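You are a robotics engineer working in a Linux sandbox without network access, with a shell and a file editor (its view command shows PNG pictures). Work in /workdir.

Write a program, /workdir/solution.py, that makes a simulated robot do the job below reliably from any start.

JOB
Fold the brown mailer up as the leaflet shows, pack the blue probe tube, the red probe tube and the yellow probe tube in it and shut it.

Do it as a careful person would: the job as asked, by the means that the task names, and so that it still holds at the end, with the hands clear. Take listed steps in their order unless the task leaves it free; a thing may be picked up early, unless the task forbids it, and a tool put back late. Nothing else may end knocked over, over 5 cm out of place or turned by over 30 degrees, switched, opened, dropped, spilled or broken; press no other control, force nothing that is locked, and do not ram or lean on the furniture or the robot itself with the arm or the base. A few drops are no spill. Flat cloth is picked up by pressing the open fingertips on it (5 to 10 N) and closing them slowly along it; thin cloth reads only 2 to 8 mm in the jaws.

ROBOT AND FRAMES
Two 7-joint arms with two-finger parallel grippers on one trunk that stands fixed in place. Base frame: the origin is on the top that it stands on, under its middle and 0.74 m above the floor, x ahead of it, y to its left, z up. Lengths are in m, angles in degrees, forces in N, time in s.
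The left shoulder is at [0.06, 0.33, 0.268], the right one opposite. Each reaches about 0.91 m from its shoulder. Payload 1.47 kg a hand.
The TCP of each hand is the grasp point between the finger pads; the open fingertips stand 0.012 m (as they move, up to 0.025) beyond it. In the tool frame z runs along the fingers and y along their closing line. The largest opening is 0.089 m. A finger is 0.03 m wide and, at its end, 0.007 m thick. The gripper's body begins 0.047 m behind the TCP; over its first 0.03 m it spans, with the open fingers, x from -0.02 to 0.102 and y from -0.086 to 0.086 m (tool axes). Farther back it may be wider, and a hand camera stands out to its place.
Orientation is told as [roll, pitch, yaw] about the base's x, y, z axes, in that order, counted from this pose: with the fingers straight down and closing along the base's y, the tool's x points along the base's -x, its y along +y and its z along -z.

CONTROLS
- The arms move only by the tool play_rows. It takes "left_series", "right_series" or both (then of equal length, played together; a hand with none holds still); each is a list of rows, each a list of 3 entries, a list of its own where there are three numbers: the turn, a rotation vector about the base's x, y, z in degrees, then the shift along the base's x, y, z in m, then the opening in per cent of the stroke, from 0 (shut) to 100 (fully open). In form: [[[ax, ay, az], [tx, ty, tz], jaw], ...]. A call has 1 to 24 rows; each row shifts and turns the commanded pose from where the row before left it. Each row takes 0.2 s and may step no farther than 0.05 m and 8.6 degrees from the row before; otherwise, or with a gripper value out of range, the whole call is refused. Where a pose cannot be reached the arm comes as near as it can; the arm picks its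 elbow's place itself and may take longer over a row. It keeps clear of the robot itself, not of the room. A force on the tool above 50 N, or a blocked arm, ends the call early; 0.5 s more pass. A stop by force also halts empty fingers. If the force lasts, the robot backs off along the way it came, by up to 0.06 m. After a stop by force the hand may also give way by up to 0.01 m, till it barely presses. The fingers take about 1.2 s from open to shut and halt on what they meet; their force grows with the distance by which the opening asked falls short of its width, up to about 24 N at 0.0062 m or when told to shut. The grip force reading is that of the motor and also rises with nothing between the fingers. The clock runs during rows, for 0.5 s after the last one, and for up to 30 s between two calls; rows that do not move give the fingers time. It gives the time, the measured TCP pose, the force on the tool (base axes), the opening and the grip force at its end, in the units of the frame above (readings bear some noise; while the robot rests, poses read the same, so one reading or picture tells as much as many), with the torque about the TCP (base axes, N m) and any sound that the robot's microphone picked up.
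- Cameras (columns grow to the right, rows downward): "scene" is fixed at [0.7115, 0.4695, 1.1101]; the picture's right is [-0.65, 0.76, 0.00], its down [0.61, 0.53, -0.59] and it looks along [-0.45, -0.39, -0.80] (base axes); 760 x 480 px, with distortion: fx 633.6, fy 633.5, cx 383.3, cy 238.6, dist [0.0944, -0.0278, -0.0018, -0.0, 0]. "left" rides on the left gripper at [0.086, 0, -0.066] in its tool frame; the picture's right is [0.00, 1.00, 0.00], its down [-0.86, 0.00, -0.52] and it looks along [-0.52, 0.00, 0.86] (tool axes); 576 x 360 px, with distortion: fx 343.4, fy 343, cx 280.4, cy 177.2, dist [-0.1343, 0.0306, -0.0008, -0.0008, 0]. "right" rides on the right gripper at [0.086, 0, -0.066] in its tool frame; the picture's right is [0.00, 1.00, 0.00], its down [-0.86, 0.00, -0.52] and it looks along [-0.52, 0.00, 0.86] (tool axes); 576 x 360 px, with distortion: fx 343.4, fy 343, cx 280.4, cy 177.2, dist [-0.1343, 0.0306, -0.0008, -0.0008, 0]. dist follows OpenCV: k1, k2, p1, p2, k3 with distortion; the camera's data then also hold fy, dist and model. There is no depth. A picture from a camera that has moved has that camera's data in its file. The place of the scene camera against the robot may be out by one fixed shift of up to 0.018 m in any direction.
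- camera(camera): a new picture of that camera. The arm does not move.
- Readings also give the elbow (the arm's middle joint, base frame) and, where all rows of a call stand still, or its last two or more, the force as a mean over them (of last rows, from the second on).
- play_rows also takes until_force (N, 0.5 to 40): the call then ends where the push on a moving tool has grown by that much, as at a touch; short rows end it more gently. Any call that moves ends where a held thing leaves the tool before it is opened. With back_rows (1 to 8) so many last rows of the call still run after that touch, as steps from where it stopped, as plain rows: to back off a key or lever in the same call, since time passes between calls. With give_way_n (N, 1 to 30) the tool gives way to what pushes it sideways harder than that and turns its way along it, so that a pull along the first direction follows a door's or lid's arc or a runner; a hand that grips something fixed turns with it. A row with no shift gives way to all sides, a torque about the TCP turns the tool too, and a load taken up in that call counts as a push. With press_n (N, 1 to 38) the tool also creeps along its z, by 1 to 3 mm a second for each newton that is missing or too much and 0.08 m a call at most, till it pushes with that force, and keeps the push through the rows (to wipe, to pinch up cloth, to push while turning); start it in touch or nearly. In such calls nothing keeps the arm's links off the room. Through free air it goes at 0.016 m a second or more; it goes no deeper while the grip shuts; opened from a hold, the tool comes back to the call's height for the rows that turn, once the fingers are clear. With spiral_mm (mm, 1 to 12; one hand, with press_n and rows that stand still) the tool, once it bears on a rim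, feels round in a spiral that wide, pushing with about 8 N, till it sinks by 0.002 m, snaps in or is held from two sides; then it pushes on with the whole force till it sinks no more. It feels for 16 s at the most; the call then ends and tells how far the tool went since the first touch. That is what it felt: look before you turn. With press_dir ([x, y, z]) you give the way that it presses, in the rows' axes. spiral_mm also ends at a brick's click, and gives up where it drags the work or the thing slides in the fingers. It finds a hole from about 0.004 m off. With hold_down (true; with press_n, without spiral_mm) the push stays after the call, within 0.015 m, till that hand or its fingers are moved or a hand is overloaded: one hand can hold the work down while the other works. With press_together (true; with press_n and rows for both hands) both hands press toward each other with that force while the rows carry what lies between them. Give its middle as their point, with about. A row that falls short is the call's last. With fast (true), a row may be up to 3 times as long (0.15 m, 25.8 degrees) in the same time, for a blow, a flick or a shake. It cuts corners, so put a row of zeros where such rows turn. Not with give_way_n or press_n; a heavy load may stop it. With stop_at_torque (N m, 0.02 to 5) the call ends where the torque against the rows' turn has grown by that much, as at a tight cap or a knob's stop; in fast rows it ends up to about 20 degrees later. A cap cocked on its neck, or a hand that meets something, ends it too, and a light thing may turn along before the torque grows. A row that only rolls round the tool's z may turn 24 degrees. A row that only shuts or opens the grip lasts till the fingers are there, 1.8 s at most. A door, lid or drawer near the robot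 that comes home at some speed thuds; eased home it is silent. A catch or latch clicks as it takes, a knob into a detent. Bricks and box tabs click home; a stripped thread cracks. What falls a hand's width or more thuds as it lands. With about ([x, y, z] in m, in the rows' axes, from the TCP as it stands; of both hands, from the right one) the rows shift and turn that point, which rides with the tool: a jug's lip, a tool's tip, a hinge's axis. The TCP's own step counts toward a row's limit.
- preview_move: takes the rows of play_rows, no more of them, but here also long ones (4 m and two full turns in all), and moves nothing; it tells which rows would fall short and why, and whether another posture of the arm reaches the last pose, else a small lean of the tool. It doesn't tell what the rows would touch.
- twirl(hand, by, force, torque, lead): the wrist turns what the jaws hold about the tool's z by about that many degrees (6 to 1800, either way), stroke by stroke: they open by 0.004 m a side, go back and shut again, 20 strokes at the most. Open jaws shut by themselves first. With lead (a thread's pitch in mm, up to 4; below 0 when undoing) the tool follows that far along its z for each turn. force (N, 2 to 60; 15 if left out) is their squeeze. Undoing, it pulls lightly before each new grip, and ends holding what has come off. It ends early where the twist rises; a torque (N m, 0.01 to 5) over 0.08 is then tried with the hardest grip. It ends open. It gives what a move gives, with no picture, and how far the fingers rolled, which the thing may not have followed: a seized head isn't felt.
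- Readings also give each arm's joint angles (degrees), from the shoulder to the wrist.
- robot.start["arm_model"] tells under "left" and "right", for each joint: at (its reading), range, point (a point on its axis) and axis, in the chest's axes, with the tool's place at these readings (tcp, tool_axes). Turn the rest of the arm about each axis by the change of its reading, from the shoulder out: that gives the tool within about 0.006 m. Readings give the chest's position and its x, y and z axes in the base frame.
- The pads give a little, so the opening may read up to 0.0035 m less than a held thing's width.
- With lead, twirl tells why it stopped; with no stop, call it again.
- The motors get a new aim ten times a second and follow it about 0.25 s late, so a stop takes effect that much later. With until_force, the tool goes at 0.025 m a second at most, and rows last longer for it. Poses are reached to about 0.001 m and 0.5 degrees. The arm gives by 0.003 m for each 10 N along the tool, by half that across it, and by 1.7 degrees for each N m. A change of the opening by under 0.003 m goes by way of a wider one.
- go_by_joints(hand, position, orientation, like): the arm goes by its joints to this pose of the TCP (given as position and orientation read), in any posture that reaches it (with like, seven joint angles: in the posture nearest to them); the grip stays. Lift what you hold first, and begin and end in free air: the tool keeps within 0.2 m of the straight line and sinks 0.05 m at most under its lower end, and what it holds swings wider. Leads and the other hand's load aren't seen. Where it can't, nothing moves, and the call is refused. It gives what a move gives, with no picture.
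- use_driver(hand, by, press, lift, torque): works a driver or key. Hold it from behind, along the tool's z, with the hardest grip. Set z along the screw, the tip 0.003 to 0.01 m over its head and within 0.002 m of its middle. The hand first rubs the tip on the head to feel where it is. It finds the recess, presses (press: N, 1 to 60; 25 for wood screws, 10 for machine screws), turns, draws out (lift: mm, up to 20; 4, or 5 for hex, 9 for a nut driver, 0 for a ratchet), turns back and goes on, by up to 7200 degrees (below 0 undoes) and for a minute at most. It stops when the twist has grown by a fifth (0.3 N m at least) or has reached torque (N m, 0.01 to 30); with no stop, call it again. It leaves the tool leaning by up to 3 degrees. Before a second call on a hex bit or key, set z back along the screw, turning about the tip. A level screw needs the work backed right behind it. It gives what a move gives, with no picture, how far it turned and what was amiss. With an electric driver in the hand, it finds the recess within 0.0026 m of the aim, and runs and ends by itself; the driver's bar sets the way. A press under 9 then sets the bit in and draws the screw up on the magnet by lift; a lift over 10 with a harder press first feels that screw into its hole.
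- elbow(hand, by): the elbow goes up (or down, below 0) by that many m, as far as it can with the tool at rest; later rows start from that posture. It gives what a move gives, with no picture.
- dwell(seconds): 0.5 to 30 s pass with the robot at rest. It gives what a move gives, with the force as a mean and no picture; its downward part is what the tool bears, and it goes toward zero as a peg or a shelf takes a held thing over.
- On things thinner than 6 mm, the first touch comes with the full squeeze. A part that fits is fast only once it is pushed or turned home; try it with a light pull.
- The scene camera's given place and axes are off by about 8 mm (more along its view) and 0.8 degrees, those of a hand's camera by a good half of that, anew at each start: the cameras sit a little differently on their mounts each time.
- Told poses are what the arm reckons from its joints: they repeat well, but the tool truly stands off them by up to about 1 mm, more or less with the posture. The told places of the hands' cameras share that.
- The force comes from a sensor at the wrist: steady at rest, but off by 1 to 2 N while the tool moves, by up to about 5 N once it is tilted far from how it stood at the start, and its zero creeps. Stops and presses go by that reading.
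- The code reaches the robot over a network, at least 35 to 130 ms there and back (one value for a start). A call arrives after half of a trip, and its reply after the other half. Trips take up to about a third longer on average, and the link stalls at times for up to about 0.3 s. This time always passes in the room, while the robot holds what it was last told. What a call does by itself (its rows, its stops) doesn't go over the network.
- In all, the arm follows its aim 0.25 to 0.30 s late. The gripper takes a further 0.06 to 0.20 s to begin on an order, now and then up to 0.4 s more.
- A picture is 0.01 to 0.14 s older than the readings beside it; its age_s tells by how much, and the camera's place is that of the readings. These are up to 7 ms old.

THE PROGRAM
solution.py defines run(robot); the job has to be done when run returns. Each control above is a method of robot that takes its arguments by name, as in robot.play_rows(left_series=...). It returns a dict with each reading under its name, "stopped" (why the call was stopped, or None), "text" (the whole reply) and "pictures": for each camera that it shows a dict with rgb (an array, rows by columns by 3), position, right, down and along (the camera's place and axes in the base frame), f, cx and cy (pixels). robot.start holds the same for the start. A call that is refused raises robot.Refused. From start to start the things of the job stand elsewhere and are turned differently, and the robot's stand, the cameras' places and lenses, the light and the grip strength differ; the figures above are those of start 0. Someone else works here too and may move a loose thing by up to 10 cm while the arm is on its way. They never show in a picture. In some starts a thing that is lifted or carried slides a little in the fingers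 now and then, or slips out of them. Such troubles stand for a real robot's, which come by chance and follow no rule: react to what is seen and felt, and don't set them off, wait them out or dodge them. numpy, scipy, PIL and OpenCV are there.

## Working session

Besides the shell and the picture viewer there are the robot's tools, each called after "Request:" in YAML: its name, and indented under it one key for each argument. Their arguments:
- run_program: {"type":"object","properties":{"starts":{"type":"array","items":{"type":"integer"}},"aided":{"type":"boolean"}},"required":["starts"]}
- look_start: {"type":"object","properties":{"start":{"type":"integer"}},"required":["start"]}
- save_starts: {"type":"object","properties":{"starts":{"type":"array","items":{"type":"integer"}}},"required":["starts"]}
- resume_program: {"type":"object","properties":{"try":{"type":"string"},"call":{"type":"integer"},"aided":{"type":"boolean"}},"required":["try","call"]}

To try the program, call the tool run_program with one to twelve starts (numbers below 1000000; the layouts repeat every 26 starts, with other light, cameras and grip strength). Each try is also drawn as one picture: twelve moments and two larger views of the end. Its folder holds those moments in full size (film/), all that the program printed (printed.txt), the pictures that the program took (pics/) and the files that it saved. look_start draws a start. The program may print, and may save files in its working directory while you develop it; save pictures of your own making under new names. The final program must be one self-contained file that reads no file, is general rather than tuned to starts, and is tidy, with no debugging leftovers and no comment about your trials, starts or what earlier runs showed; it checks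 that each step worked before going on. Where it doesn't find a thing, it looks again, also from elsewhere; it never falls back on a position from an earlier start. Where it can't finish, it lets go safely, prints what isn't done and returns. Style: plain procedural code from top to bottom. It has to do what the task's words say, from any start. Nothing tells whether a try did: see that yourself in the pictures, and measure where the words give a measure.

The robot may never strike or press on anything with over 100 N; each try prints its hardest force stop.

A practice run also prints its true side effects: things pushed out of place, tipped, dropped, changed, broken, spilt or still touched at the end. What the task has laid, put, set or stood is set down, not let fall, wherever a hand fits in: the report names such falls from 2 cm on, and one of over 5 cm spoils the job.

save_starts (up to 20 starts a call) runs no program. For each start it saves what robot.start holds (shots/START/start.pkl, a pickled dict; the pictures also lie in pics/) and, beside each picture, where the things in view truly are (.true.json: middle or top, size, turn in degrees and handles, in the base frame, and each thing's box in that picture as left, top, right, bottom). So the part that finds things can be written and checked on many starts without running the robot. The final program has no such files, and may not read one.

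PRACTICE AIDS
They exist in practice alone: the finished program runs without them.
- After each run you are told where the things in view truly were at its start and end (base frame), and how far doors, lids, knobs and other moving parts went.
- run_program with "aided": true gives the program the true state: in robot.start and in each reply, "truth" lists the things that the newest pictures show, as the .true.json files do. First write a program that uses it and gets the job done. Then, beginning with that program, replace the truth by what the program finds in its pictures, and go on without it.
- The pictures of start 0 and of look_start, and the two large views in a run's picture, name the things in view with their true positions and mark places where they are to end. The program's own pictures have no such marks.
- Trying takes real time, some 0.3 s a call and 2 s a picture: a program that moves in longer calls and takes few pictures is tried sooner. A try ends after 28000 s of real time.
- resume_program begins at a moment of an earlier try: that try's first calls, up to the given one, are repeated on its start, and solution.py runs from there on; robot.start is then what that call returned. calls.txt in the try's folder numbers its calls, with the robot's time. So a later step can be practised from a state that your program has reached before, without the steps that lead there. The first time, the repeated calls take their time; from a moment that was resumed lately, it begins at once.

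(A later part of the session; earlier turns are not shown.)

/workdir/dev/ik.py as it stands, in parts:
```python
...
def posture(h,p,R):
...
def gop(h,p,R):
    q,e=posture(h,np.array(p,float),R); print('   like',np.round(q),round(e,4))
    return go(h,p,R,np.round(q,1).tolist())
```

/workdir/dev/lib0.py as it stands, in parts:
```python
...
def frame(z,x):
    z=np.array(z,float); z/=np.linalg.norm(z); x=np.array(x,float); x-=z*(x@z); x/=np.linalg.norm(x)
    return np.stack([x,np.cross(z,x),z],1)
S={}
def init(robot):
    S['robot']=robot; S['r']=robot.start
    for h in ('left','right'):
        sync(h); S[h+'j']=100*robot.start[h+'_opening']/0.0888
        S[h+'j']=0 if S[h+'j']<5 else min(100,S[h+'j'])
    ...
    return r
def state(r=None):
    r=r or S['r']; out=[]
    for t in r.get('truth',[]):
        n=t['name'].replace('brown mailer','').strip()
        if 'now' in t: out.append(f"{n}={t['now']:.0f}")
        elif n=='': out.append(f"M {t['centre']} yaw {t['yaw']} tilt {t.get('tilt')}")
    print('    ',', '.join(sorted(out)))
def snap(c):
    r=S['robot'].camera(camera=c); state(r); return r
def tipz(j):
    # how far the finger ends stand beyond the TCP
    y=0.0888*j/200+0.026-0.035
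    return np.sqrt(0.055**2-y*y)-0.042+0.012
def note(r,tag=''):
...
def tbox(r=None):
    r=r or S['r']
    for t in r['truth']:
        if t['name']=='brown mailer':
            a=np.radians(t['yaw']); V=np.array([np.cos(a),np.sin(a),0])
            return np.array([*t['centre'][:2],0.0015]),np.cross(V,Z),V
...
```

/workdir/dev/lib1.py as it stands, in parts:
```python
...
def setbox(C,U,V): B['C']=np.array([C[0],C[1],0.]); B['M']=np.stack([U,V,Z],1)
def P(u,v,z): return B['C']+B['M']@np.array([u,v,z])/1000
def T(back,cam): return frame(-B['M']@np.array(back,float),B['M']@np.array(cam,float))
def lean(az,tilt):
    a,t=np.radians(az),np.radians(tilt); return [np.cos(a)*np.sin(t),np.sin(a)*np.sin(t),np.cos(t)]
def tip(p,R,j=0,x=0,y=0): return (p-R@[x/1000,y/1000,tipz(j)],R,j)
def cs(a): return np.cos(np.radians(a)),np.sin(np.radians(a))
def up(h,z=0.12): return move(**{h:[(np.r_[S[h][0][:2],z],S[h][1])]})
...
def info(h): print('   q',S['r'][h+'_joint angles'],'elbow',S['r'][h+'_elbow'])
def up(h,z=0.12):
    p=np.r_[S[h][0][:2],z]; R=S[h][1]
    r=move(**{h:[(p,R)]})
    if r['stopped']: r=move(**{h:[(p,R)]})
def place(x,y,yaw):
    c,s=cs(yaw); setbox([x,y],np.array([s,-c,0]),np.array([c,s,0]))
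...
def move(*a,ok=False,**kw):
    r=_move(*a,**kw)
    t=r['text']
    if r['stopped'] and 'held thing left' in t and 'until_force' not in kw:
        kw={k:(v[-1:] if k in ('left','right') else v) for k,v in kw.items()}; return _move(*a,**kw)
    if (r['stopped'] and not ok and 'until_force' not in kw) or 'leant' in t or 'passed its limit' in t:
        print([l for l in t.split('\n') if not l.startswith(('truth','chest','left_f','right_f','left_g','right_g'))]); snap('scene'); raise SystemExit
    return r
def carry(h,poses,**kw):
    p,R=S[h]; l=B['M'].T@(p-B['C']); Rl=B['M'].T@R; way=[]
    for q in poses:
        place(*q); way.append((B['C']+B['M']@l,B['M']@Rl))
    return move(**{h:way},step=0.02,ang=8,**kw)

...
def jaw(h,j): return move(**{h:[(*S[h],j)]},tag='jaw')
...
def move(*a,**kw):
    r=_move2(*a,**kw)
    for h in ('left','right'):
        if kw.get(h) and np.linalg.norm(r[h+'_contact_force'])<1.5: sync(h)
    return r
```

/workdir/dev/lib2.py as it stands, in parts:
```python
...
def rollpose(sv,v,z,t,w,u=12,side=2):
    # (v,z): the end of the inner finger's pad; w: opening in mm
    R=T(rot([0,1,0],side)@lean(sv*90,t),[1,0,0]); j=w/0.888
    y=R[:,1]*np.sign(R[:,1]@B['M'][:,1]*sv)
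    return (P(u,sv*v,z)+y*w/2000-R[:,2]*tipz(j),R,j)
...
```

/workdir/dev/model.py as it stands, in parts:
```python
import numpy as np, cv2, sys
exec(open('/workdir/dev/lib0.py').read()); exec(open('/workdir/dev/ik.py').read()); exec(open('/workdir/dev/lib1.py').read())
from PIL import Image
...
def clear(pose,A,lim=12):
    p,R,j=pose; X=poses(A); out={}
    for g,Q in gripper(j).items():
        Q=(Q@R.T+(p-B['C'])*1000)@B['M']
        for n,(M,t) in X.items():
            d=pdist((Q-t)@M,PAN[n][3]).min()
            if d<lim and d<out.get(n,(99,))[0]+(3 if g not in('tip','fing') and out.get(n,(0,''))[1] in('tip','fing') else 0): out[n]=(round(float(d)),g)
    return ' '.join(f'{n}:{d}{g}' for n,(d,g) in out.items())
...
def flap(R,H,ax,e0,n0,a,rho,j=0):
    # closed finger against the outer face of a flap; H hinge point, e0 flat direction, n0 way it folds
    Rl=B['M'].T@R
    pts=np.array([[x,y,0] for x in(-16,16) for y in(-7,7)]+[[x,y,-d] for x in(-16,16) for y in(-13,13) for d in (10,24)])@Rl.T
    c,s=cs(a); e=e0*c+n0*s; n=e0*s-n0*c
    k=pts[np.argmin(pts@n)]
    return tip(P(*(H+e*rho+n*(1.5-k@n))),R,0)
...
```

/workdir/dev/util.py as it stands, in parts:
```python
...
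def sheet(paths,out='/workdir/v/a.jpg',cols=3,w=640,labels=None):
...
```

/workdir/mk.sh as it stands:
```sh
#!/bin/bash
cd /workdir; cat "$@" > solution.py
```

View /workdir/v/a.jpg

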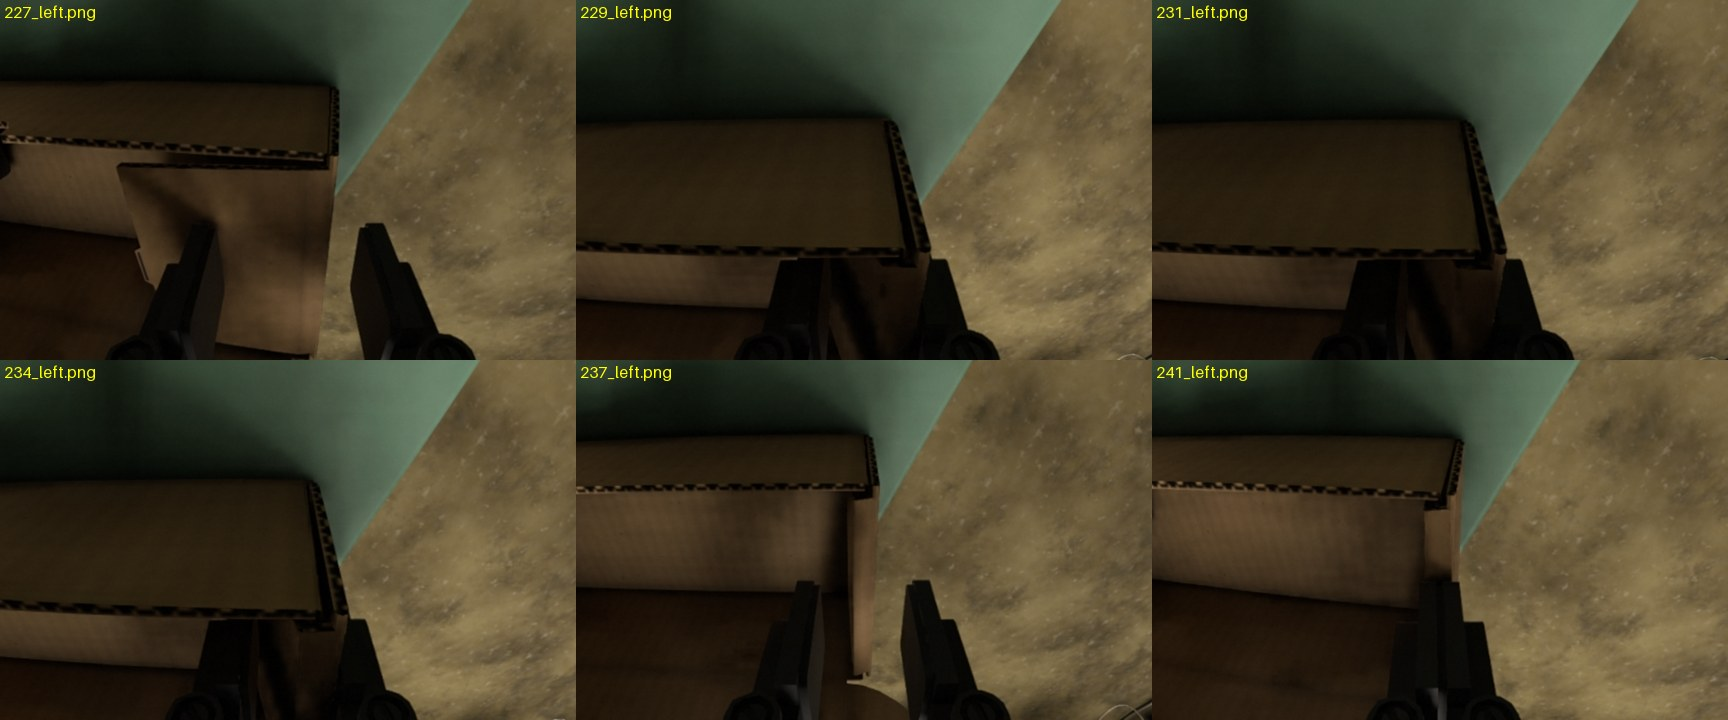

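```bash
cd /workdir; cat >> dev/lib2.py <<'EOF'
def wingpose(sv,a,bw=86,rho=40,z=116):
    az=90-np.interp(a,[0,90,160],[-5,5,35]); t=np.interp(a,[0,90,160],[50,50,45])
    R=T(lean(sv*az,t),lean(sv*(az-90),90)); c,s=cs(bw)
    return flap(R,np.array([-49-z*c,sv*108.5,1.5+z*s]),np.array([0,sv*1.,0]),np.array([s,0,c]),a,rho)
def wing(sv,top=155,bw=86):
    p=wingpose(sv,-20,bw)
    move(left=[(p[0]-p[1][:,2]*0.06+Z*0.03,p[1],0),(p[0]-p[1][:,2]*0.06,p[1],0),p])
    for a0,a1 in ((-15,45),(45,100),(100,top)):
        move(left=[wingpose(sv,a,bw) for a in np.linspace(a0,a1,6)]); snap('left')
    S['robot'].dwell(seconds=4)
    p=wingpose(sv,80,bw)
    move(left=[wingpose(sv,a,bw) for a in np.linspace(top,80,6)]+[(p[0]-p[1][:,2]*0.05+Z*0.03,p[1])]); snap('left')
EOF
python3 - <<'EOF'
import re
s=open('/workdir/dev/lib0.py').read()
s+='''
def state(r=None):
    r=r or S['r']; out=[]; old=S.setdefault('seen',{})
    for t in r.get('truth',[]):
        n=t['name'].replace('brown mailer','').strip()
        if 'now' in t:
            k=''.join(w[0] for w in n.split()) if ' ' in n else n
            if abs(t['now']-old.get(k,0))>=1.0: out.append(k+f"={t['now']:.0f}"); old[k]=t['now']
        else:
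            k=n.split()[0] if n else 'M'; v=f"{k} {t['centre']} {t['yaw']}"+(f" tilt {t['tilt']}" if t.get('tilt') else '')
            if old.get(k)!=v: out.append(v); old[k]=v
    print('  %.0f'%r['time_s'],', '.join(sorted(out)),'F',*[np.round(S['r'][h+'_contact_force']).astype(int).tolist() for h in('left','right')],'o',S['r']['left_opening'],S['r']['right_opening'])
'''
open('/workdir/dev/lib0.py','w').write(s)
EOF
cat > dev/e19.py <<'EOF'
def run(robot):
    init(robot); S['q']=2; S['rightj']=0; S['leftj']=45/.888
    setbox(*tbox(snap('scene'))); sv=-1
    W=[(86,48,4,40),(90,36,2,33),(95,27,0,26),(100,23,0,21),(104,23,0,16),(108,25,0,12),(110,26,0,9)]
    W=[rollpose(sv,*w) for w in W]
    move(left=W[:4],step=0.01); snap('left')
    move(left=W[4:6],step=0.01); snap('left')
    p=rollpose(sv,110.5,26,0,10)
    move(left=[(p[0],p[1],0)]); snap('left')
    move(left=[(p[0]-Z*0.006,p[1],0)],step=0.002); snap('left')
    jaw('left',30); up('left',0.13); snap('left')
    wing(sv); info('left'); snap('scene')
EOF
./mk.sh dev/lib0.py dev/ik.py dev/lib1.py dev/lib2.py dev/e19.py
cd dev; python3 - <<'EOF'
exec(open('model.py').read())
place(0.236,0.13,205)
A={'fw':90,'bw':86}
for s in '+-': A.update({'fe'+s:90,'be'+s:90,'ow'+s:90,'wt'+s:88,'iw'+s:92})
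for a in (-20,0,45,90,120,155):
    p=wingpose(-1,a); q,e=posture('left',p[0],p[1]); print(a,clear(p,{**A,'wg-':max(a,0)}),np.round(q),round(e,4))
EOF
```

```text
-20  [ 12.  29.   4. 101.  25.  93. 118.] 0.0
0 wg-:0tip [ 10.  28.   4. 101.  24.  94. 117.] 0.0
45 wg-:0tip [  6.  23.   3. 109.  25.  92. 116.] 0.0
90 wg-:1tip [  5.  14.   2. 122.  28.  87. 116.] 0.0
120 wg-:0tip [  5.   5.   2. 134.  35.  79. 121.] 0.0
155 wg-:0tip [  7.  -6.   0. 146.  44.  70. 128.] 0.0
```

Request:
resume_program:
  try: "runs/029_start5"
  call: 187
  aided: true

```text
start 5: the program crashed; ended at 283 s after 1 calls; force stops 0; side effects: mailer left inner is still touched; mailer right roll is still touched; picture: runs/030_start5/film.png
truly, at the start (base frame, m): brown mailer middle [0.27, 0.134, 0.002], turned 90.0 degrees; blue probe tube middle [0.093, -0.12, 0.009], turned -179.0 degrees; red probe tube middle [0.178, -0.173, 0.009], turned 173.0 degrees; yellow probe tube middle [0.231, -0.255, 0.009], turned 178.0 degrees; brown mailer front wall middle [0.348, 0.133, 0.002], turned to -0.0 degrees (shut 90.0, open 0.0); brown mailer left front ear middle [0.347, -0.004, 0.002], turned to -0.0 degrees (shut 90.0, open 0.0); brown mailer right front ear middle [0.347, 0.271, 0.002], turned to -0.0 degrees (shut 90.0, open 0.0); brown mailer left outer wall middle [0.27, -0.015, 0.002], turned to -0.0 degrees (shut 90.0, open 0.0); brown mailer left wall top middle [0.27, -0.048, 0.002], turned to 0.0 degrees (shut 90.0, open 0.0); brown mailer left inner wall middle [0.27, -0.08, 0.002], turned to 0.0 degrees (shut 90.0, open 0.0); brown mailer right outer wall middle [0.27, 0.283, 0.002], turned to -0.0 degrees (shut 90.0, open 0.0); brown mailer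 back wall middle [0.191, 0.134, 0.002], turned to -0.0 degrees (shut 90.0, open 0.0); brown mailer left back ear middle [0.193, -0.004, 0.002], turned to 0.0 degrees (shut 90.0, open 0.0); brown mailer right wall top middle [0.27, 0.315, 0.002], turned to 0.0 degrees (shut 90.0, open 0.0); brown mailer right inner wall middle [0.27, 0.347, 0.002], turned to 0.0 degrees (shut 90.0, open 0.0); brown mailer lid middle [0.115, 0.134, 0.002], turned to -0.0 degrees (shut 90.0, open 0.0)
truly, at the end (base frame, m): brown mailer middle [0.235, 0.13, 0.002], turned -155.0 degrees; blue probe tube middle [0.093, -0.12, 0.009], turned -179.0 degrees; brown mailer inside top [0.236, 0.127, 0.003], turned -155.0 degrees; red probe tube middle [0.178, -0.173, 0.009], turned 173.0 degrees; yellow probe tube middle [0.231, -0.255, 0.009], turned 178.0 degrees; brown mailer left wall top middle [0.339, 0.179, 0.061], turned to 78.0 degrees (shut 90.0, open 0.0); brown mailer left inner wall middle [0.31, 0.166, 0.062], turned to 11.4 degrees (shut 90.0, open 0.0); brown mailer right inner wall middle [0.134, 0.082, 0.031], turned to 84.9 degrees (shut 90.0, open 0.0); brown mailer right front ear middle [0.118, 0.106, 0.03], turned to 90.1 degrees (shut 90.0, open 0.0); brown mailer left outer wall middle [0.342, 0.181, 0.031], turned to 90.7 degrees (shut 90.0, open 0.0); brown mailer right outer wall middle [0.127, 0.079, 0.031], turned to 90.3 degrees (shut 90.0, open 0.0); brown mailer left front ear middle [0.325, 0.204, 0.03], turned to 98.9 degrees (shut 90.0, open 0.0); brown mailer right wall top middle [0.13, 0.081, 0.06], turned to 94.4 degrees (shut 90.0, open 0.0); brown mailer right back ear middle [0.143, 0.053, 0.031], turned to 89.8 degrees (shut 90.0, open 0.0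); brown mailer left back ear middle [0.349, 0.15, 0.031], turned to 100.5 degrees (shut 90.0, open 0.0); brown mailer front wall middle [0.214, 0.175, 0.031], turned to 89.5 degrees (shut 90.0, open 0.0)
truly, parts that move: brown mailer front wall turns from 90 (shut) to 0 (open) degrees: -0 at the start, -0 to 90 on the way, 89.5 at the end; brown mailer left front ear turns from 90 (shut) to 0 (open) degrees: -0 at the start, -0.6 to 171.5 on the way, 98.9 at the end; brown mailer right front ear turns from 90 (shut) to 0 (open) degrees: -0 at the start, -0 to 90.1 on the way, 90.1 at the end; brown mailer left outer wall turns from 90 (shut) to 0 (open) degrees: -0 at the start, -0 to 90.7 on the way, 90.7 at the end; brown mailer left wall top turns from 90 (shut) to 0 (open) degrees: 0 at the start, 0 to 78 on the way, 78 at the end; brown mailer left inner wall turns from 90 (shut) to 0 (open) degrees: 0 at the start, 0 to 11.5 on the way, 11.4 at the end; brown mailer right outer wall turns from 90 (shut) to 0 (open) degrees: -0 at the start, -0 to 90.3 on the way, 90.3 at the end; brown mailer back wall turns from 90 (shut) to 0 (open) degrees: -0 at the start, -0 to 84.8 on the way, 84.8 at the end
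Traceback (most recent call last):
  File "solution.py", line 288, in run
    setbox(*tbox(snap('scene'))); sv=-1
                 ~~~~^^^^^^^^^
  File "solution.py", line 69, in snap
    r=S['robot'].camera(camera=c); state(r); return r
                                   ~~~~~^^^
  File "solution.py", line 121, in state
    k=n.split()[0] if n else 'M'; v=f"{k} {t['centre']} {t['yaw']}"+(f" tilt {t['tilt']}" if t.get('tilt') else '')
                                           ~^^^^^^^^^^
KeyError: 'centre'
```

```bash
cd /workdir; sed -i "s/^        else:\n            k=n.split/XX/" dev/lib0.py; python3 - <<'EOF'
s=open('/workdir/dev/lib0.py').read()
s=s.replace("        else:\n            k=n.split()[0] if n else 'M'","        elif 'centre' in t:\n            k=n.split()[0] if n else 'M'")
open('/workdir/dev/lib0.py','w').write(s)
EOF
./mk.sh dev/lib0.py dev/ik.py dev/lib1.py dev/lib2.py dev/e19.py
```

```text
(no output)
```

Request:
resume_program:
  try: "runs/029_start5"
  call: 187
  aided: true

```text
start 5: the program crashed; ended at 283 s after 1 calls; force stops 0; side effects: mailer left inner is still touched; mailer right roll is still touched; picture: runs/031_start5/film.png
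truly, at the start (base frame, m): brown mailer middle [0.27, 0.134, 0.002], turned 90.0 degrees; blue probe tube middle [0.093, -0.12, 0.009], turned -179.0 degrees; red probe tube middle [0.178, -0.173, 0.009], turned 173.0 degrees; yellow probe tube middle [0.231, -0.255, 0.009], turned 178.0 degrees; brown mailer front wall middle [0.348, 0.133, 0.002], turned to -0.0 degrees (shut 90.0, open 0.0); brown mailer left front ear middle [0.347, -0.004, 0.002], turned to -0.0 degrees (shut 90.0, open 0.0); brown mailer right front ear middle [0.347, 0.271, 0.002], turned to -0.0 degrees (shut 90.0, open 0.0); brown mailer left outer wall middle [0.27, -0.015, 0.002], turned to -0.0 degrees (shut 90.0, open 0.0); brown mailer left wall top middle [0.27, -0.048, 0.002], turned to 0.0 degrees (shut 90.0, open 0.0); brown mailer left inner wall middle [0.27, -0.08, 0.002], turned to 0.0 degrees (shut 90.0, open 0.0); brown mailer right outer wall middle [0.27, 0.283, 0.002], turned to -0.0 degrees (shut 90.0, open 0.0); brown mailer back wall middle [0.191, 0.134, 0.002], turned to -0.0 degrees (shut 90.0, open 0.0); brown mailer left back ear middle [0.193, -0.004, 0.002], turned to 0.0 degrees (shut 90.0, open 0.0); brown mailer right wall top middle [0.27, 0.315, 0.002], turned to 0.0 degrees (shut 90.0, open 0.0); brown mailer right inner wall middle [0.27, 0.347, 0.002], turned to 0.0 degrees (shut 90.0, open 0.0); brown mailer lid middle [0.115, 0.134, 0.002], turned to -0.0 degrees (shut 90.0, open 0.0)
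truly, at the end (base frame, m): brown mailer middle [0.235, 0.13, 0.002], turned -155.0 degrees; blue probe tube middle [0.093, -0.12, 0.009], turned -179.0 degrees; brown mailer inside top [0.236, 0.127, 0.003], turned -155.0 degrees; red probe tube middle [0.178, -0.173, 0.009], turned 173.0 degrees; yellow probe tube middle [0.231, -0.255, 0.009], turned 178.0 degrees; brown mailer left wall top middle [0.339, 0.179, 0.061], turned to 78.0 degrees (shut 90.0, open 0.0); brown mailer left inner wall middle [0.31, 0.166, 0.062], turned to 11.4 degrees (shut 90.0, open 0.0); brown mailer right inner wall middle [0.134, 0.082, 0.031], turned to 84.9 degrees (shut 90.0, open 0.0); brown mailer right front ear middle [0.118, 0.106, 0.03], turned to 90.1 degrees (shut 90.0, open 0.0); brown mailer left outer wall middle [0.342, 0.181, 0.031], turned to 90.7 degrees (shut 90.0, open 0.0); brown mailer right outer wall middle [0.127, 0.079, 0.031], turned to 90.3 degrees (shut 90.0, open 0.0); brown mailer left front ear middle [0.325, 0.204, 0.03], turned to 98.9 degrees (shut 90.0, open 0.0); brown mailer right wall top middle [0.13, 0.081, 0.06], turned to 94.4 degrees (shut 90.0, open 0.0); brown mailer right back ear middle [0.143, 0.053, 0.031], turned to 89.8 degrees (shut 90.0, open 0.0); brown mailer left back ear middle [0.349, 0.15, 0.031], turned to 100.5 degrees (shut 90.0, open 0.0); brown mailer front wall middle [0.214, 0.175, 0.031], turned to 89.5 degrees (shut 90.0, open 0.0)
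truly, parts that move: brown mailer front wall turns from 90 (shut) to 0 (open) degrees: -0 at the start, -0 to 89.5 on the way, 89.5 at the end; brown mailer left front ear turns from 90 (shut) to 0 (open) degrees: -0 at the start, -0 to 98.9 on the way, 98.9 at the end; brown mailer right front ear turns from 90 (shut) to 0 (open) degrees: -0 at the start, -0 to 90.1 on the way, 90.1 at the end; brown mailer left outer wall turns from 90 (shut) to 0 (open) degrees: -0 at the start, -0 to 90.7 on the way, 90.7 at the end; brown mailer left wall top turns from 90 (shut) to 0 (open) degrees: 0 at the start, 0 to 78 on the way, 78 at the end; brown mailer left inner wall turns from 90 (shut) to 0 (open) degrees: 0 at the start, 0 to 11.4 on the way, 11.4 at the end; brown mailer right outer wall turns from 90 (shut) to 0 (open) degrees: -0 at the start, -0 to 90.3 on the way, 90.3 at the end; brown mailer back wall turns from 90 (shut) to 0 (open) degrees: -0 at the start, -0 to -0 on the way, -0 at the end
Traceback (most recent call last):
  File "solution.py", line 288, in run
    setbox(*tbox(snap('scene'))); sv=-1
                 ~~~~^^^^^^^^^
  File "solution.py", line 69, in snap
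    r=S['robot'].camera(camera=c); state(r); return r
                                   ~~~~~^^^
  File "solution.py", line 123, in state
    print('  %.0f'%r['time_s'],', '.join(sorted(out)),'F',*[np.round(S['r'][h+'_contact_force']).astype(int).tolist() for h in('left','right')],'o',S['r']['left_opening'],S['r']['right_opening'])
                   ~^^^^^^^^^^
KeyError: 'time_s'
```

```bash
cd /workdir; sed -i "s/print('  %.0f'%r\['time_s'\]/print('  %.0f'%S['r'].get('time_s',0)/" dev/lib0.py
cat > dev/dry.py <<'EOF'
# kinematic dry run of an experiment: python3 dev/dry.py x y yaw [left pose] 
import sys, numpy as np, runpy
from scipy.spatial.transform import Rotation as Rot
G=runpy.run_path('/workdir/solution.py')
x,y,yaw=map(float,sys.argv[1:4])
class Robot:
    class Refused(Exception): pass
    def __init__(s):
        s.p={'left':np.array([0.5,0.25,0.2]),'right':np.array([0.3,-0.1,0.2])}; s.R={h:G['R0'] for h in s.p}; s.j={h:0 for h in s.p}; s.n=0; s.start=s.r()
    def r(s):
        s.n+=1
        d={'time_s':0,'text':'','stopped':None,'pictures':{},'truth':[{'name':'brown mailer','centre':[x,y,0],'yaw':yaw}]+[{'name':c+' probe tube','centre':[0.2,-0.2,0.009],'yaw':178} for c in('blue','red','yellow')]}
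        for h in s.p: d.update({h+'_position':s.p[h].round(4).tolist(),h+'_orientation':G['eul'](s.R[h]).tolist(),h+'_contact_force':[0,0,0],h+'_ft_torque':[0,0,0],h+'_opening':s.j[h]*0.000888,h+'_gripper_force':0,h+'_joint angles':[0]*7,h+'_elbow':[0]*3})
        return d
    def play_rows(s,**k):
        for h in s.p:
            rows=k.get(h+'_series') or []; assert len(rows)<=24
            for a,t,j in rows:
                assert np.linalg.norm(t)<=0.05 and np.linalg.norm(a)<=8.6 and 0<=j<=100
                s.p[h]=s.p[h]+t; s.R[h]=Rot.from_rotvec(a,degrees=True).as_matrix()@s.R[h]; s.j[h]=j
        return s.r()
    def go_by_joints(s,hand,position,orientation,like=None): s.p[hand]=np.array(position); s.R[hand]=G['ori'](*orientation); return s.r()
    def camera(s,camera): return {'truth':s.r()['truth']}
    def dwell(s,seconds): return s.r()
    def elbow(s,hand,by): return s.r()
import io,contextlib
r=Robot()
with contextlib.redirect_stdout(io.StringIO()): G['run'](r)
print('dry ok',r.n)
EOF
./mk.sh dev/lib0.py dev/ik.py dev/lib1.py dev/lib2.py dev/e19.py; python3 dev/dry.py 0.235 0.13 205
```

```text
dry ok 25
```

Request:
resume_program:
  try: "runs/029_start5"
  call: 187
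  aided: true

```text
start 5: the program ran to its end; ended at 308 s after 23 calls; force stops 0; side effects: mailer right roll is still touched; picture: runs/032_start5/film.png
truly, at the start (base frame, m): brown mailer middle [0.27, 0.134, 0.002], turned 90.0 degrees; blue probe tube middle [0.093, -0.12, 0.009], turned -179.0 degrees; red probe tube middle [0.178, -0.173, 0.009], turned 173.0 degrees; yellow probe tube middle [0.231, -0.255, 0.009], turned 178.0 degrees; brown mailer front wall middle [0.348, 0.133, 0.002], turned to -0.0 degrees (shut 90.0, open 0.0); brown mailer left front ear middle [0.347, -0.004, 0.002], turned to -0.0 degrees (shut 90.0, open 0.0); brown mailer right front ear middle [0.347, 0.271, 0.002], turned to -0.0 degrees (shut 90.0, open 0.0); brown mailer left outer wall middle [0.27, -0.015, 0.002], turned to -0.0 degrees (shut 90.0, open 0.0); brown mailer left wall top middle [0.27, -0.048, 0.002], turned to 0.0 degrees (shut 90.0, open 0.0); brown mailer left inner wall middle [0.27, -0.08, 0.002], turned to 0.0 degrees (shut 90.0, open 0.0); brown mailer right outer wall middle [0.27, 0.283, 0.002], turned to -0.0 degrees (shut 90.0, open 0.0); brown mailer back wall middle [0.191, 0.134, 0.002], turned to -0.0 degrees (shut 90.0, open 0.0); brown mailer left back ear middle [0.193, -0.004, 0.002], turned to 0.0 degrees (shut 90.0, open 0.0); brown mailer right wall top middle [0.27, 0.315, 0.002], turned to 0.0 degrees (shut 90.0, open 0.0); brown mailer right inner wall middle [0.27, 0.347, 0.002], turned to 0.0 degrees (shut 90.0, open 0.0); brown mailer lid middle [0.115, 0.134, 0.002], turned to -0.0 degrees (shut 90.0, open 0.0)
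truly, at the end (base frame, m): brown mailer middle [0.235, 0.129, 0.002], turned -155.0 degrees; blue probe tube middle [0.093, -0.12, 0.009], turned -179.0 degrees; brown mailer inside top [0.237, 0.126, 0.003], turned -155.0 degrees; red probe tube middle [0.178, -0.173, 0.009], turned 173.0 degrees; yellow probe tube middle [0.231, -0.255, 0.009], turned 178.0 degrees; brown mailer right inner wall middle [0.134, 0.082, 0.031], turned to 84.7 degrees (shut 90.0, open 0.0); brown mailer right front ear middle [0.118, 0.106, 0.03], turned to 90.1 degrees (shut 90.0, open 0.0); brown mailer right outer wall middle [0.127, 0.079, 0.031], turned to 90.0 degrees (shut 90.0, open 0.0); brown mailer right wall top middle [0.13, 0.081, 0.06], turned to 94.6 degrees (shut 90.0, open 0.0); brown mailer right back ear middle [0.143, 0.053, 0.031], turned to 89.5 degrees (shut 90.0, open 0.0); brown mailer front wall middle [0.215, 0.174, 0.031], turned to 89.4 degrees (shut 90.0, open 0.0); brown mailer back wall middle [0.257, 0.082, 0.031], turned to 84.9 degrees (shut 90.0, open 0.0); brown mailer left lid wing middle [0.353, 0.141, 0.11], turned to 80.8 degrees (shut 90.0, open 0.0); brown mailer right lid wing middle [0.143, 0.021, 0.107], turned to 1.3 degrees (shut 90.0, open 0.0); brown mailer lid middle [0.26, 0.075, 0.107], turned to -1.5 degrees (shut 90.0, open 0.0); brown mailer left wall top middle [0.341, 0.178, 0.062], turned to 74.5 degrees (shut 90.0, open 0.0)
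truly, parts that move: brown mailer front wall turns from 90 (shut) to 0 (open) degrees: -0 at the start, -0 to 89.5 on the way, 89.4 at the end; brown mailer left front ear turns from 90 (shut) to 0 (open) degrees: -0 at the start, -0 to 98.9 on the way, 89.4 at the end; brown mailer right front ear turns from 90 (shut) to 0 (open) degrees: -0 at the start, -0 to 90.1 on the way, 90.1 at the end; brown mailer left outer wall turns from 90 (shut) to 0 (open) degrees: -0 at the start, -0 to 90.7 on the way, 89.7 at the end; brown mailer left wall top turns from 90 (shut) to 0 (open) degrees: 0 at the start, 0 to 95 on the way, 74.5 at the end; brown mailer left inner wall turns from 90 (shut) to 0 (open) degrees: 0 at the start, 0 to 110.6 on the way, 104.6 at the end; brown mailer right outer wall turns from 90 (shut) to 0 (open) degrees: -0 at the start, -0 to 90.3 on the way, 90 at the end; brown mailer back wall turns from 90 (shut) to 0 (open) degrees: -0 at the start, -0 to 91 on the way, 84.9 at the end
  283 M [0.235, 0.13, 0.002] -155.0, blue [0.093, -0.12, 0.009] -179.0, fw=90, lbe=100, lfe=99, liw=11, low=91, lwt=78, rbe=90, red [0.178, -0.173, 0.009] 173.0, rfe=90, riw=85, row=90, rwt=94, yellow [0.231, -0.255, 0.009] 178.0 F [0, 0, 2] [0, 0, 19] o 0.0451 0.0
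  285 bw=85, lbe=90, lfe=89, liw=66, low=89, lwt=95 F [-3, -2, 4] [0, 0, 19] o 0.0221 0.0
  286 liw=88, lwt=80 F [-5, -4, 3] [0, 1, 19] o 0.0173 0.0
  288 liw=111, low=90, lwt=70 F [-1, -1, 0] [0, 0, 20] o 0.0092 0.0
  289  F [-5, 2, 11] [0, 0, 20] o 0.0092 0.0
  292 liw=106, lwt=73 F [0, 0, 0] [0, 0, 20] o 0.0264 0.0
  297 M [0.235, 0.131, 0.003] -154.0 tilt 1, bw=91, llw=24, lwt=74, rlw=1 F [2, -1, 0] [-1, 0, 21] o 0.0 0.0
  298 M [0.235, 0.131, 0.004] -154.0 tilt 1, liw=105, llw=95 F [1, 0, 0] [-1, -1, 20] o 0.0 0.0
  300 M [0.235, 0.13, 0.004] -155.0 tilt 1, bw=85, llw=142 F [1, 1, 0] [-1, -1, 19] o 0.0 0.0
  307 M [0.235, 0.129, 0.002] -155.0, lid=-2, llw=81 F [-1, -1, 0] [0, -1, 20] o 0.0 0.0
   q [6.4, 15.8, -2.0, 108.3, 25.7, 99.8, 117.6] elbow [0.19, 0.3169, 0.5361]
  307  F [-1, -1, 0] [0, -1, 20] o 0.0 0.0
```

```bash
cd /workdir; cut -c1-220 runs/025_start5/printed.txt | tail -12;  echo; cut -c1-220 runs/026_start5/printed.txt | tail -20; cat runs/032_start5/calls.txt | tail -24 | head -12; cd dev; python3 -c "
from util import *
f=sorted(glob.glob('../runs/026_start5/pics/*.png'))[-2:]+sorted(glob.glob('../runs/032_start5/pics/*.png'))[-8:-1]
sheet(f,cols=3,w=576)"
```

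```text
     M [0.266, 0.154, 0.001] yaw 1.0 tilt 0, bw=83, fw=82, rbe=92, rfe=92, riw=53, row=90, rwt=88 F [-1.1, 0.3, 2.0] [-1.6, -2.3, 20.1]
     M [0.266, 0.154, 0.001] yaw 1.0 tilt 0, bw=83, fw=82, rbe=90, rfe=90, riw=76, row=89, rwt=88 F [-0.7, -0.5, 3.5] [-1.6, -2.5, 20.1]
     M [0.267, 0.154, 0.001] yaw 1.0 tilt 0, bw=83, fw=82, rbe=89, rfe=89, riw=82, row=89, rwt=84 F [-5.1, 1.1, 13.4] [-1.5, -2.2, 19.6]
[176.2]  l:[0.38, 0.1406, 0.0435] F[-7.2, 1.0, 13.6] o0.0156 
     M [0.267, 0.154, 0.001] yaw 1.0 tilt 0, bw=82, fw=82, rbe=89, rfe=89, riw=98, row=89, rwt=74 F [-7.2, 1.0, 13.6] [-1.0, -2.1, 19.7]
[178.2]  l:[0.3829, 0.1407, 0.0426] F[-0.3, -1.6, 6.7] o0.0092 
     M [0.267, 0.155, 0.001] yaw 1.0 tilt 0, bw=82, fw=82, rbe=90, rfe=90, riw=109, row=90, rwt=71 F [-0.3, -1.6, 6.7] [-1.0, -2.1, 19.8]
[179.9] jaw l:[0.3829, 0.1407, 0.0426] F[-0.2, -0.2, -0.1] o0.0264 
     M [0.267, 0.155, 0.002] yaw 1.0 tilt 0, bw=82, fw=82, rbe=89, rfe=89, riw=107, row=90, rwt=72 F [-0.2, -0.2, -0.1] [-0.9, -1.9, 19.8]
[181.3]  l:[0.381, 0.1419, 0.149] F[-0.4, -0.6, -0.2] o0.0264 
     M [0.267, 0.155, 0.002] yaw 1.0 tilt 0, bw=82, fw=82, rfe=89, riw=107, row=90, rwt=72 F [-0.4, -0.6, -0.2] [-0.9, -1.9, 19.4]
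     M [0.267, 0.155, 0.002] yaw 1.0 tilt 0, bw=82, fw=82, rfe=89, riw=107, row=90, rwt=72 F [-0.4, -0.6, -0.2] [-0.9, -1.9, 19.4]

     M [0.267, 0.155, 0.002] yaw 1.0 tilt 0, bw=82, fw=82, rfe=89, riw=107, row=90, rwt=72 F [-0.3, -0.6, 0.1] [-1.0, -1.9, 19.4]
[182.8]  l:[0.381, 0.153, 0.0973] F[-0.2, 0.1, 0.2] o0.0 
     M [0.267, 0.155, 0.002] yaw 1.0 tilt 0, bw=82, fw=82, rfe=89, riw=107, row=90, rwt=72 F [-0.2, 0.1, 0.2] [-1.0, -1.8, 19.5]
[184.2]  l:[0.3808, 0.1526, 0.0898] F[-0.3, -0.5, 0.0] o0.0 
     M [0.267, 0.155, 0.002] yaw 1.0 tilt 0, bw=82, fw=82, rfe=89, riw=99, row=90, rwt=80 F [-0.3, -0.5, 0.0] [-1.2, -1.5, 19.5]
[186.1]  l:[0.3823, 0.1521, 0.0882] F[-3.1, 0.4, 8.9] o0.0 ['heard: click']
     M [0.267, 0.155, 0.001] yaw 1.0 tilt 0, bw=82, fw=82, rfe=89, riw=98, row=90, rwt=81 F [-3.1, 0.4, 8.9] [-0.8, -1.6, 19.3]
[188.0]  l:[0.3826, 0.1517, 0.0877] F[-4.9, 1.5, 14.1] o0.0 
     M [0.267, 0.154, 0.001] yaw 1.0 tilt 0, bw=82, fw=82, rfe=89, riw=95, row=89, rwt=84 F [-4.9, 1.5, 14.1] [-0.7, -1.6, 19.1]
[189.9]  l:[0.3829, 0.1512, 0.0873] F[-7.0, 4.3, 25.0] o0.0 
     M [0.268, 0.154, 0.001] yaw 1.0 tilt 0, bw=82, fw=82, rfe=89, riw=93, row=89, rwt=86 F [-7.0, 4.3, 25.0] [-0.3, -1.6, 19.2]
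['stopped', 'text', 'time_s', 'left_position', 'left_orientation', 'left_contact_force', 'left_mean force', 'left_ft_torque', 'left_opening', 'left_gripper_force', 'left_joint angles', 'left_elbow', 'right_position', 'ri
[191.2]  l:[0.381, 0.1527, 0.14] F[0.0, -0.5, 0.3] o0.0 
     M [0.268, 0.154, 0.002] yaw 1.0 tilt 0, bw=82, fw=82, rfe=89, riw=93, row=89, rwt=86 F [0.0, -0.5, 0.3] [0.3, -1.6, 19.1]
[193.6]  l:[0.3437, 0.1424, 0.153] F[-0.4, 0.2, -0.1] o0.0 ['left hand out of reach, approached as far as the arm can: row 9 (row 9: the arm would meet the other']
['time_s: 193.6', 'left_position: [0.3437, 0.1424, 0.153]', 'left_orientation: [8.9, -5.0, 29.1]', 'left_contact_force: [-0.4, 0.2, -0.1]', 'left_opening: 0.0', 'left_joint angles: [31.9, -14.4, 6.0, 144.2, -7.9, 56.7, -
     M [0.268, 0.154, 0.002] yaw 1.0 tilt 0, bw=82, fw=82, riw=93, rwt=86 F [-0.4, 0.2, -0.1] [0.1, -1.6, 19.5]
187 283.3 s camera
188 283.4 s camera
189 285.2 s play_rows
190 285.2 s camera
191 286.3 s play_rows
192 286.3 s camera
193 287.8 s play_rows
194 287.9 s camera
195 289.1 s play_rows
196 289.2 s camera
197 290.8 s play_rows
198 292.2 s play_rows
```

View /workdir/v/a.jpg

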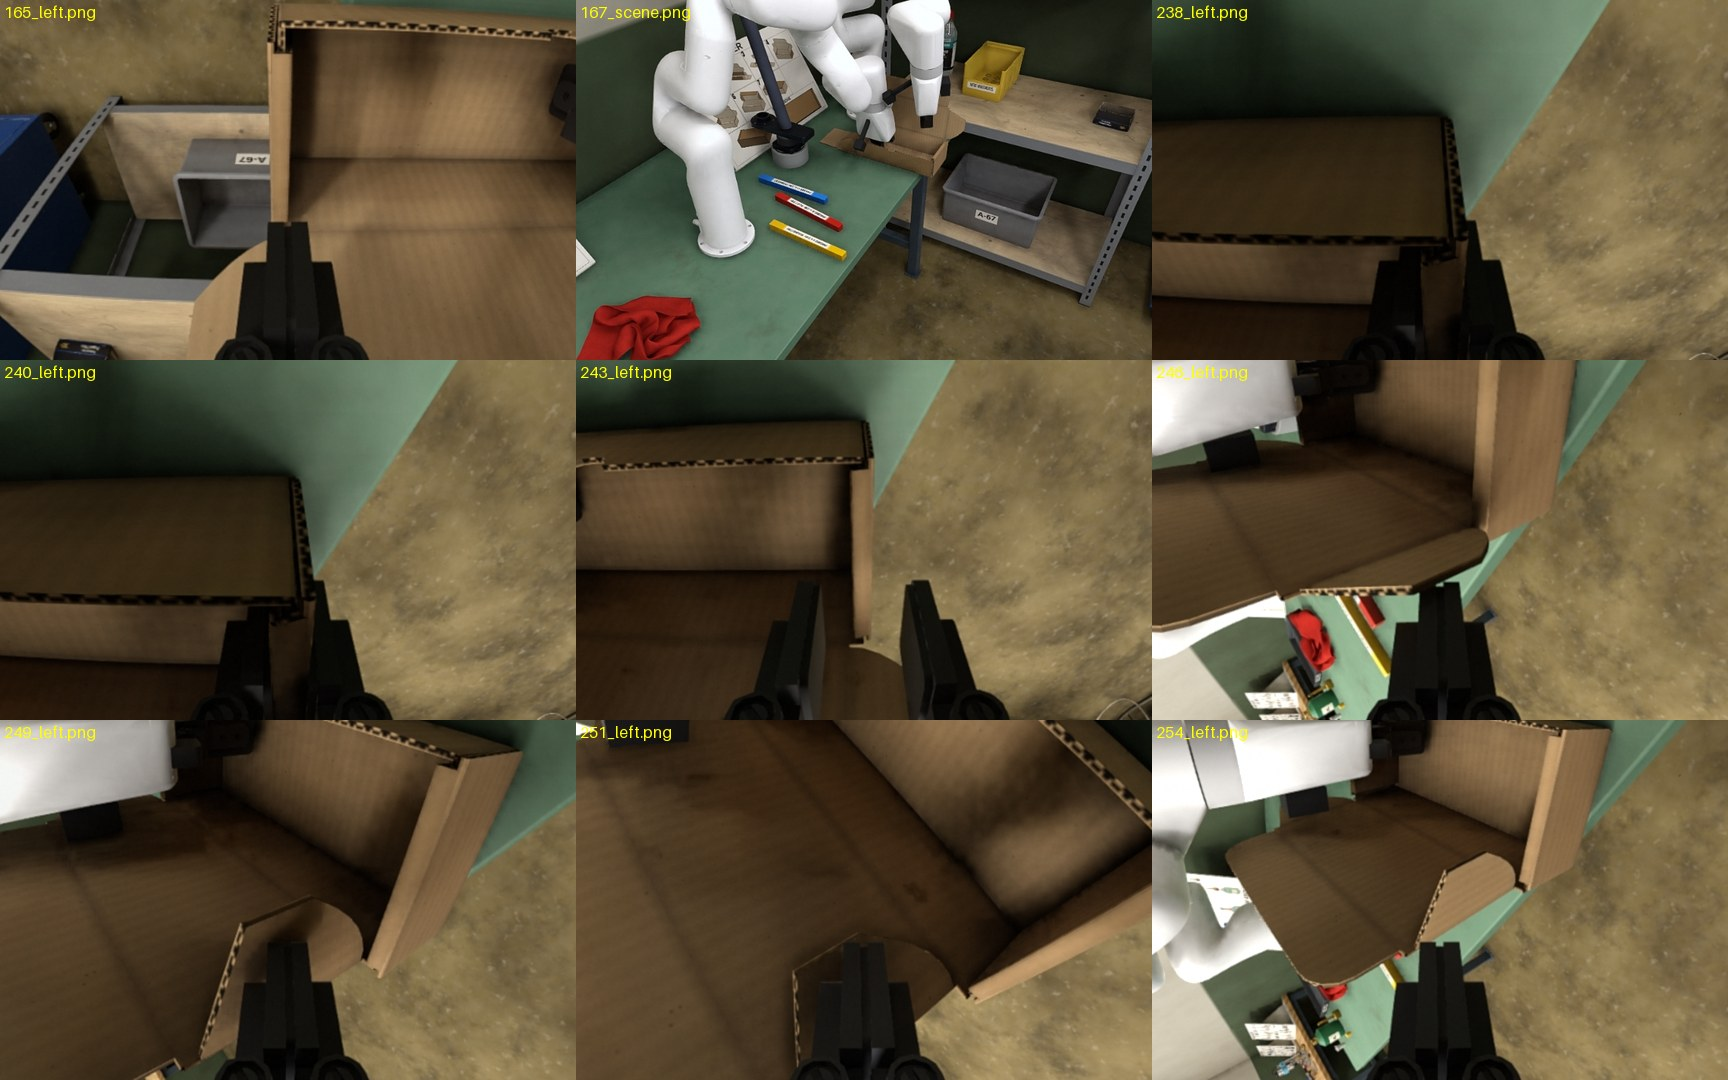

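```bash
cd /workdir; cat > dev/e20.py <<'EOF'
def tube(name):
    for c in ('scene','right'):
        for t in S['robot'].camera(camera=c)['truth']:
            if t['name'].startswith(name): return np.array(t['centre']),(t['yaw']+90)%180-90
def run(robot):
    init(robot); S['q']=2; S['rightj']=0; S['leftj']=0
    setbox(*tbox(snap('scene'))); sv=-1
    R=T(lean(0,10),[1,0,0])
    move(left=[tip(P(10,150*sv,120),R),tip(P(8,113*sv,90),R),tip(P(8,113*sv,72),R)])
    move(left=[tip(P(8,113*sv,58),R)],step=0.004,until_force=2); snap('left')
    move(left=[S['left']]*8,press_n=14,press_dir=[0,0,-1]); snap('left')
    move(left=[tip(P(8,113*sv,90),R),tip(P(10,190*sv,130),R)])
    p=wingpose(sv,70); move(left=[(p[0]-p[1][:,2]*0.05+Z*0.03,p[1]),p]+[wingpose(sv,a) for a in np.linspace(80,168,8)]); snap('left')
    robot.dwell(seconds=4)
    move(left=[wingpose(sv,a) for a in np.linspace(160,70,6)]+[(p[0]-p[1][:,2]*0.05+Z*0.03,p[1])]); snap('left')
    move(left=[(np.array([0.52,0.25,0.22]),T([0,0,1],[1,0,0]))])
    Rp=T([0,0,1],[0,1,0])
    move(right=[(P(20,40,70),S['right'][1]),(P(30,0,110),S['right'][1]),(P(52,-60,110),Rp,35)]); setbox(*tbox(snap('scene')))
    move(right=[(P(49,-60,110),Rp,35),(P(49,-60,45),Rp,35)]); jaw('right',0); info('right')
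    carry('right',[(0.25,0.14,b) for b in np.linspace(200,100,14)]); robot.elbow(hand='right',by=0.3)
    carry('right',[(0.255,0.14,b) for b in np.linspace(100,0,14)]); info('right')
    move(right=[S['right']]*5,press_n=12,hold_down=True,press_dir=[0,0,-1])
    setbox(*tbox(snap('scene')))
    gop('left',np.array([0.52,0.25,0.25]),T([0,0,1],[1,0,0]))
    wing(1,168); info('left')
    move(left=[(np.array([0.52,0.3,0.25]),T([0,0,1],[1,0,0]))])
    jaw('right',35); up('right',0.13); setbox(*tbox(snap('scene')))
    c,a=tube('red'); d=np.array([*cs(a),0]); R=frame(-Z,d)
    move(right=[(np.array([0.25,-0.1,0.15]),R,45),(c+Z*0.12,R,45)]); info('right'); snap('right')
    move(right=[tip(c+Z*0.001,R,20)[:2]+(45,)]); jaw('right',14); up('right',0.14); print(robot.dwell(seconds=1)['right_contact_force']); snap('right')
    R=T([0,0,1],[0,1,0])
    move(right=[tip(P(70,0,110),R,20)[:2],tip(P(14,0,100),R,20)[:2],tip(P(14,0,50),R,20)[:2]]); snap('right')
    r=move(right=[tip(P(14,0,10),R,20)[:2]],step=0.004,until_force=1.5); snap('right'); print('tips',(S['right'][0][2]-tipz(20))*1000,r['stopped'],r['right_contact_force'],r['right_ft_torque']); snap('scene')
EOF
./mk.sh dev/lib0.py dev/ik.py dev/lib1.py dev/lib2.py dev/e20.py; python3 dev/dry.py 0.235 0.13 205; tail -1 runs/032_start5/calls.txt
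```

```text
dry ok 51
210 307.6 s camera
```

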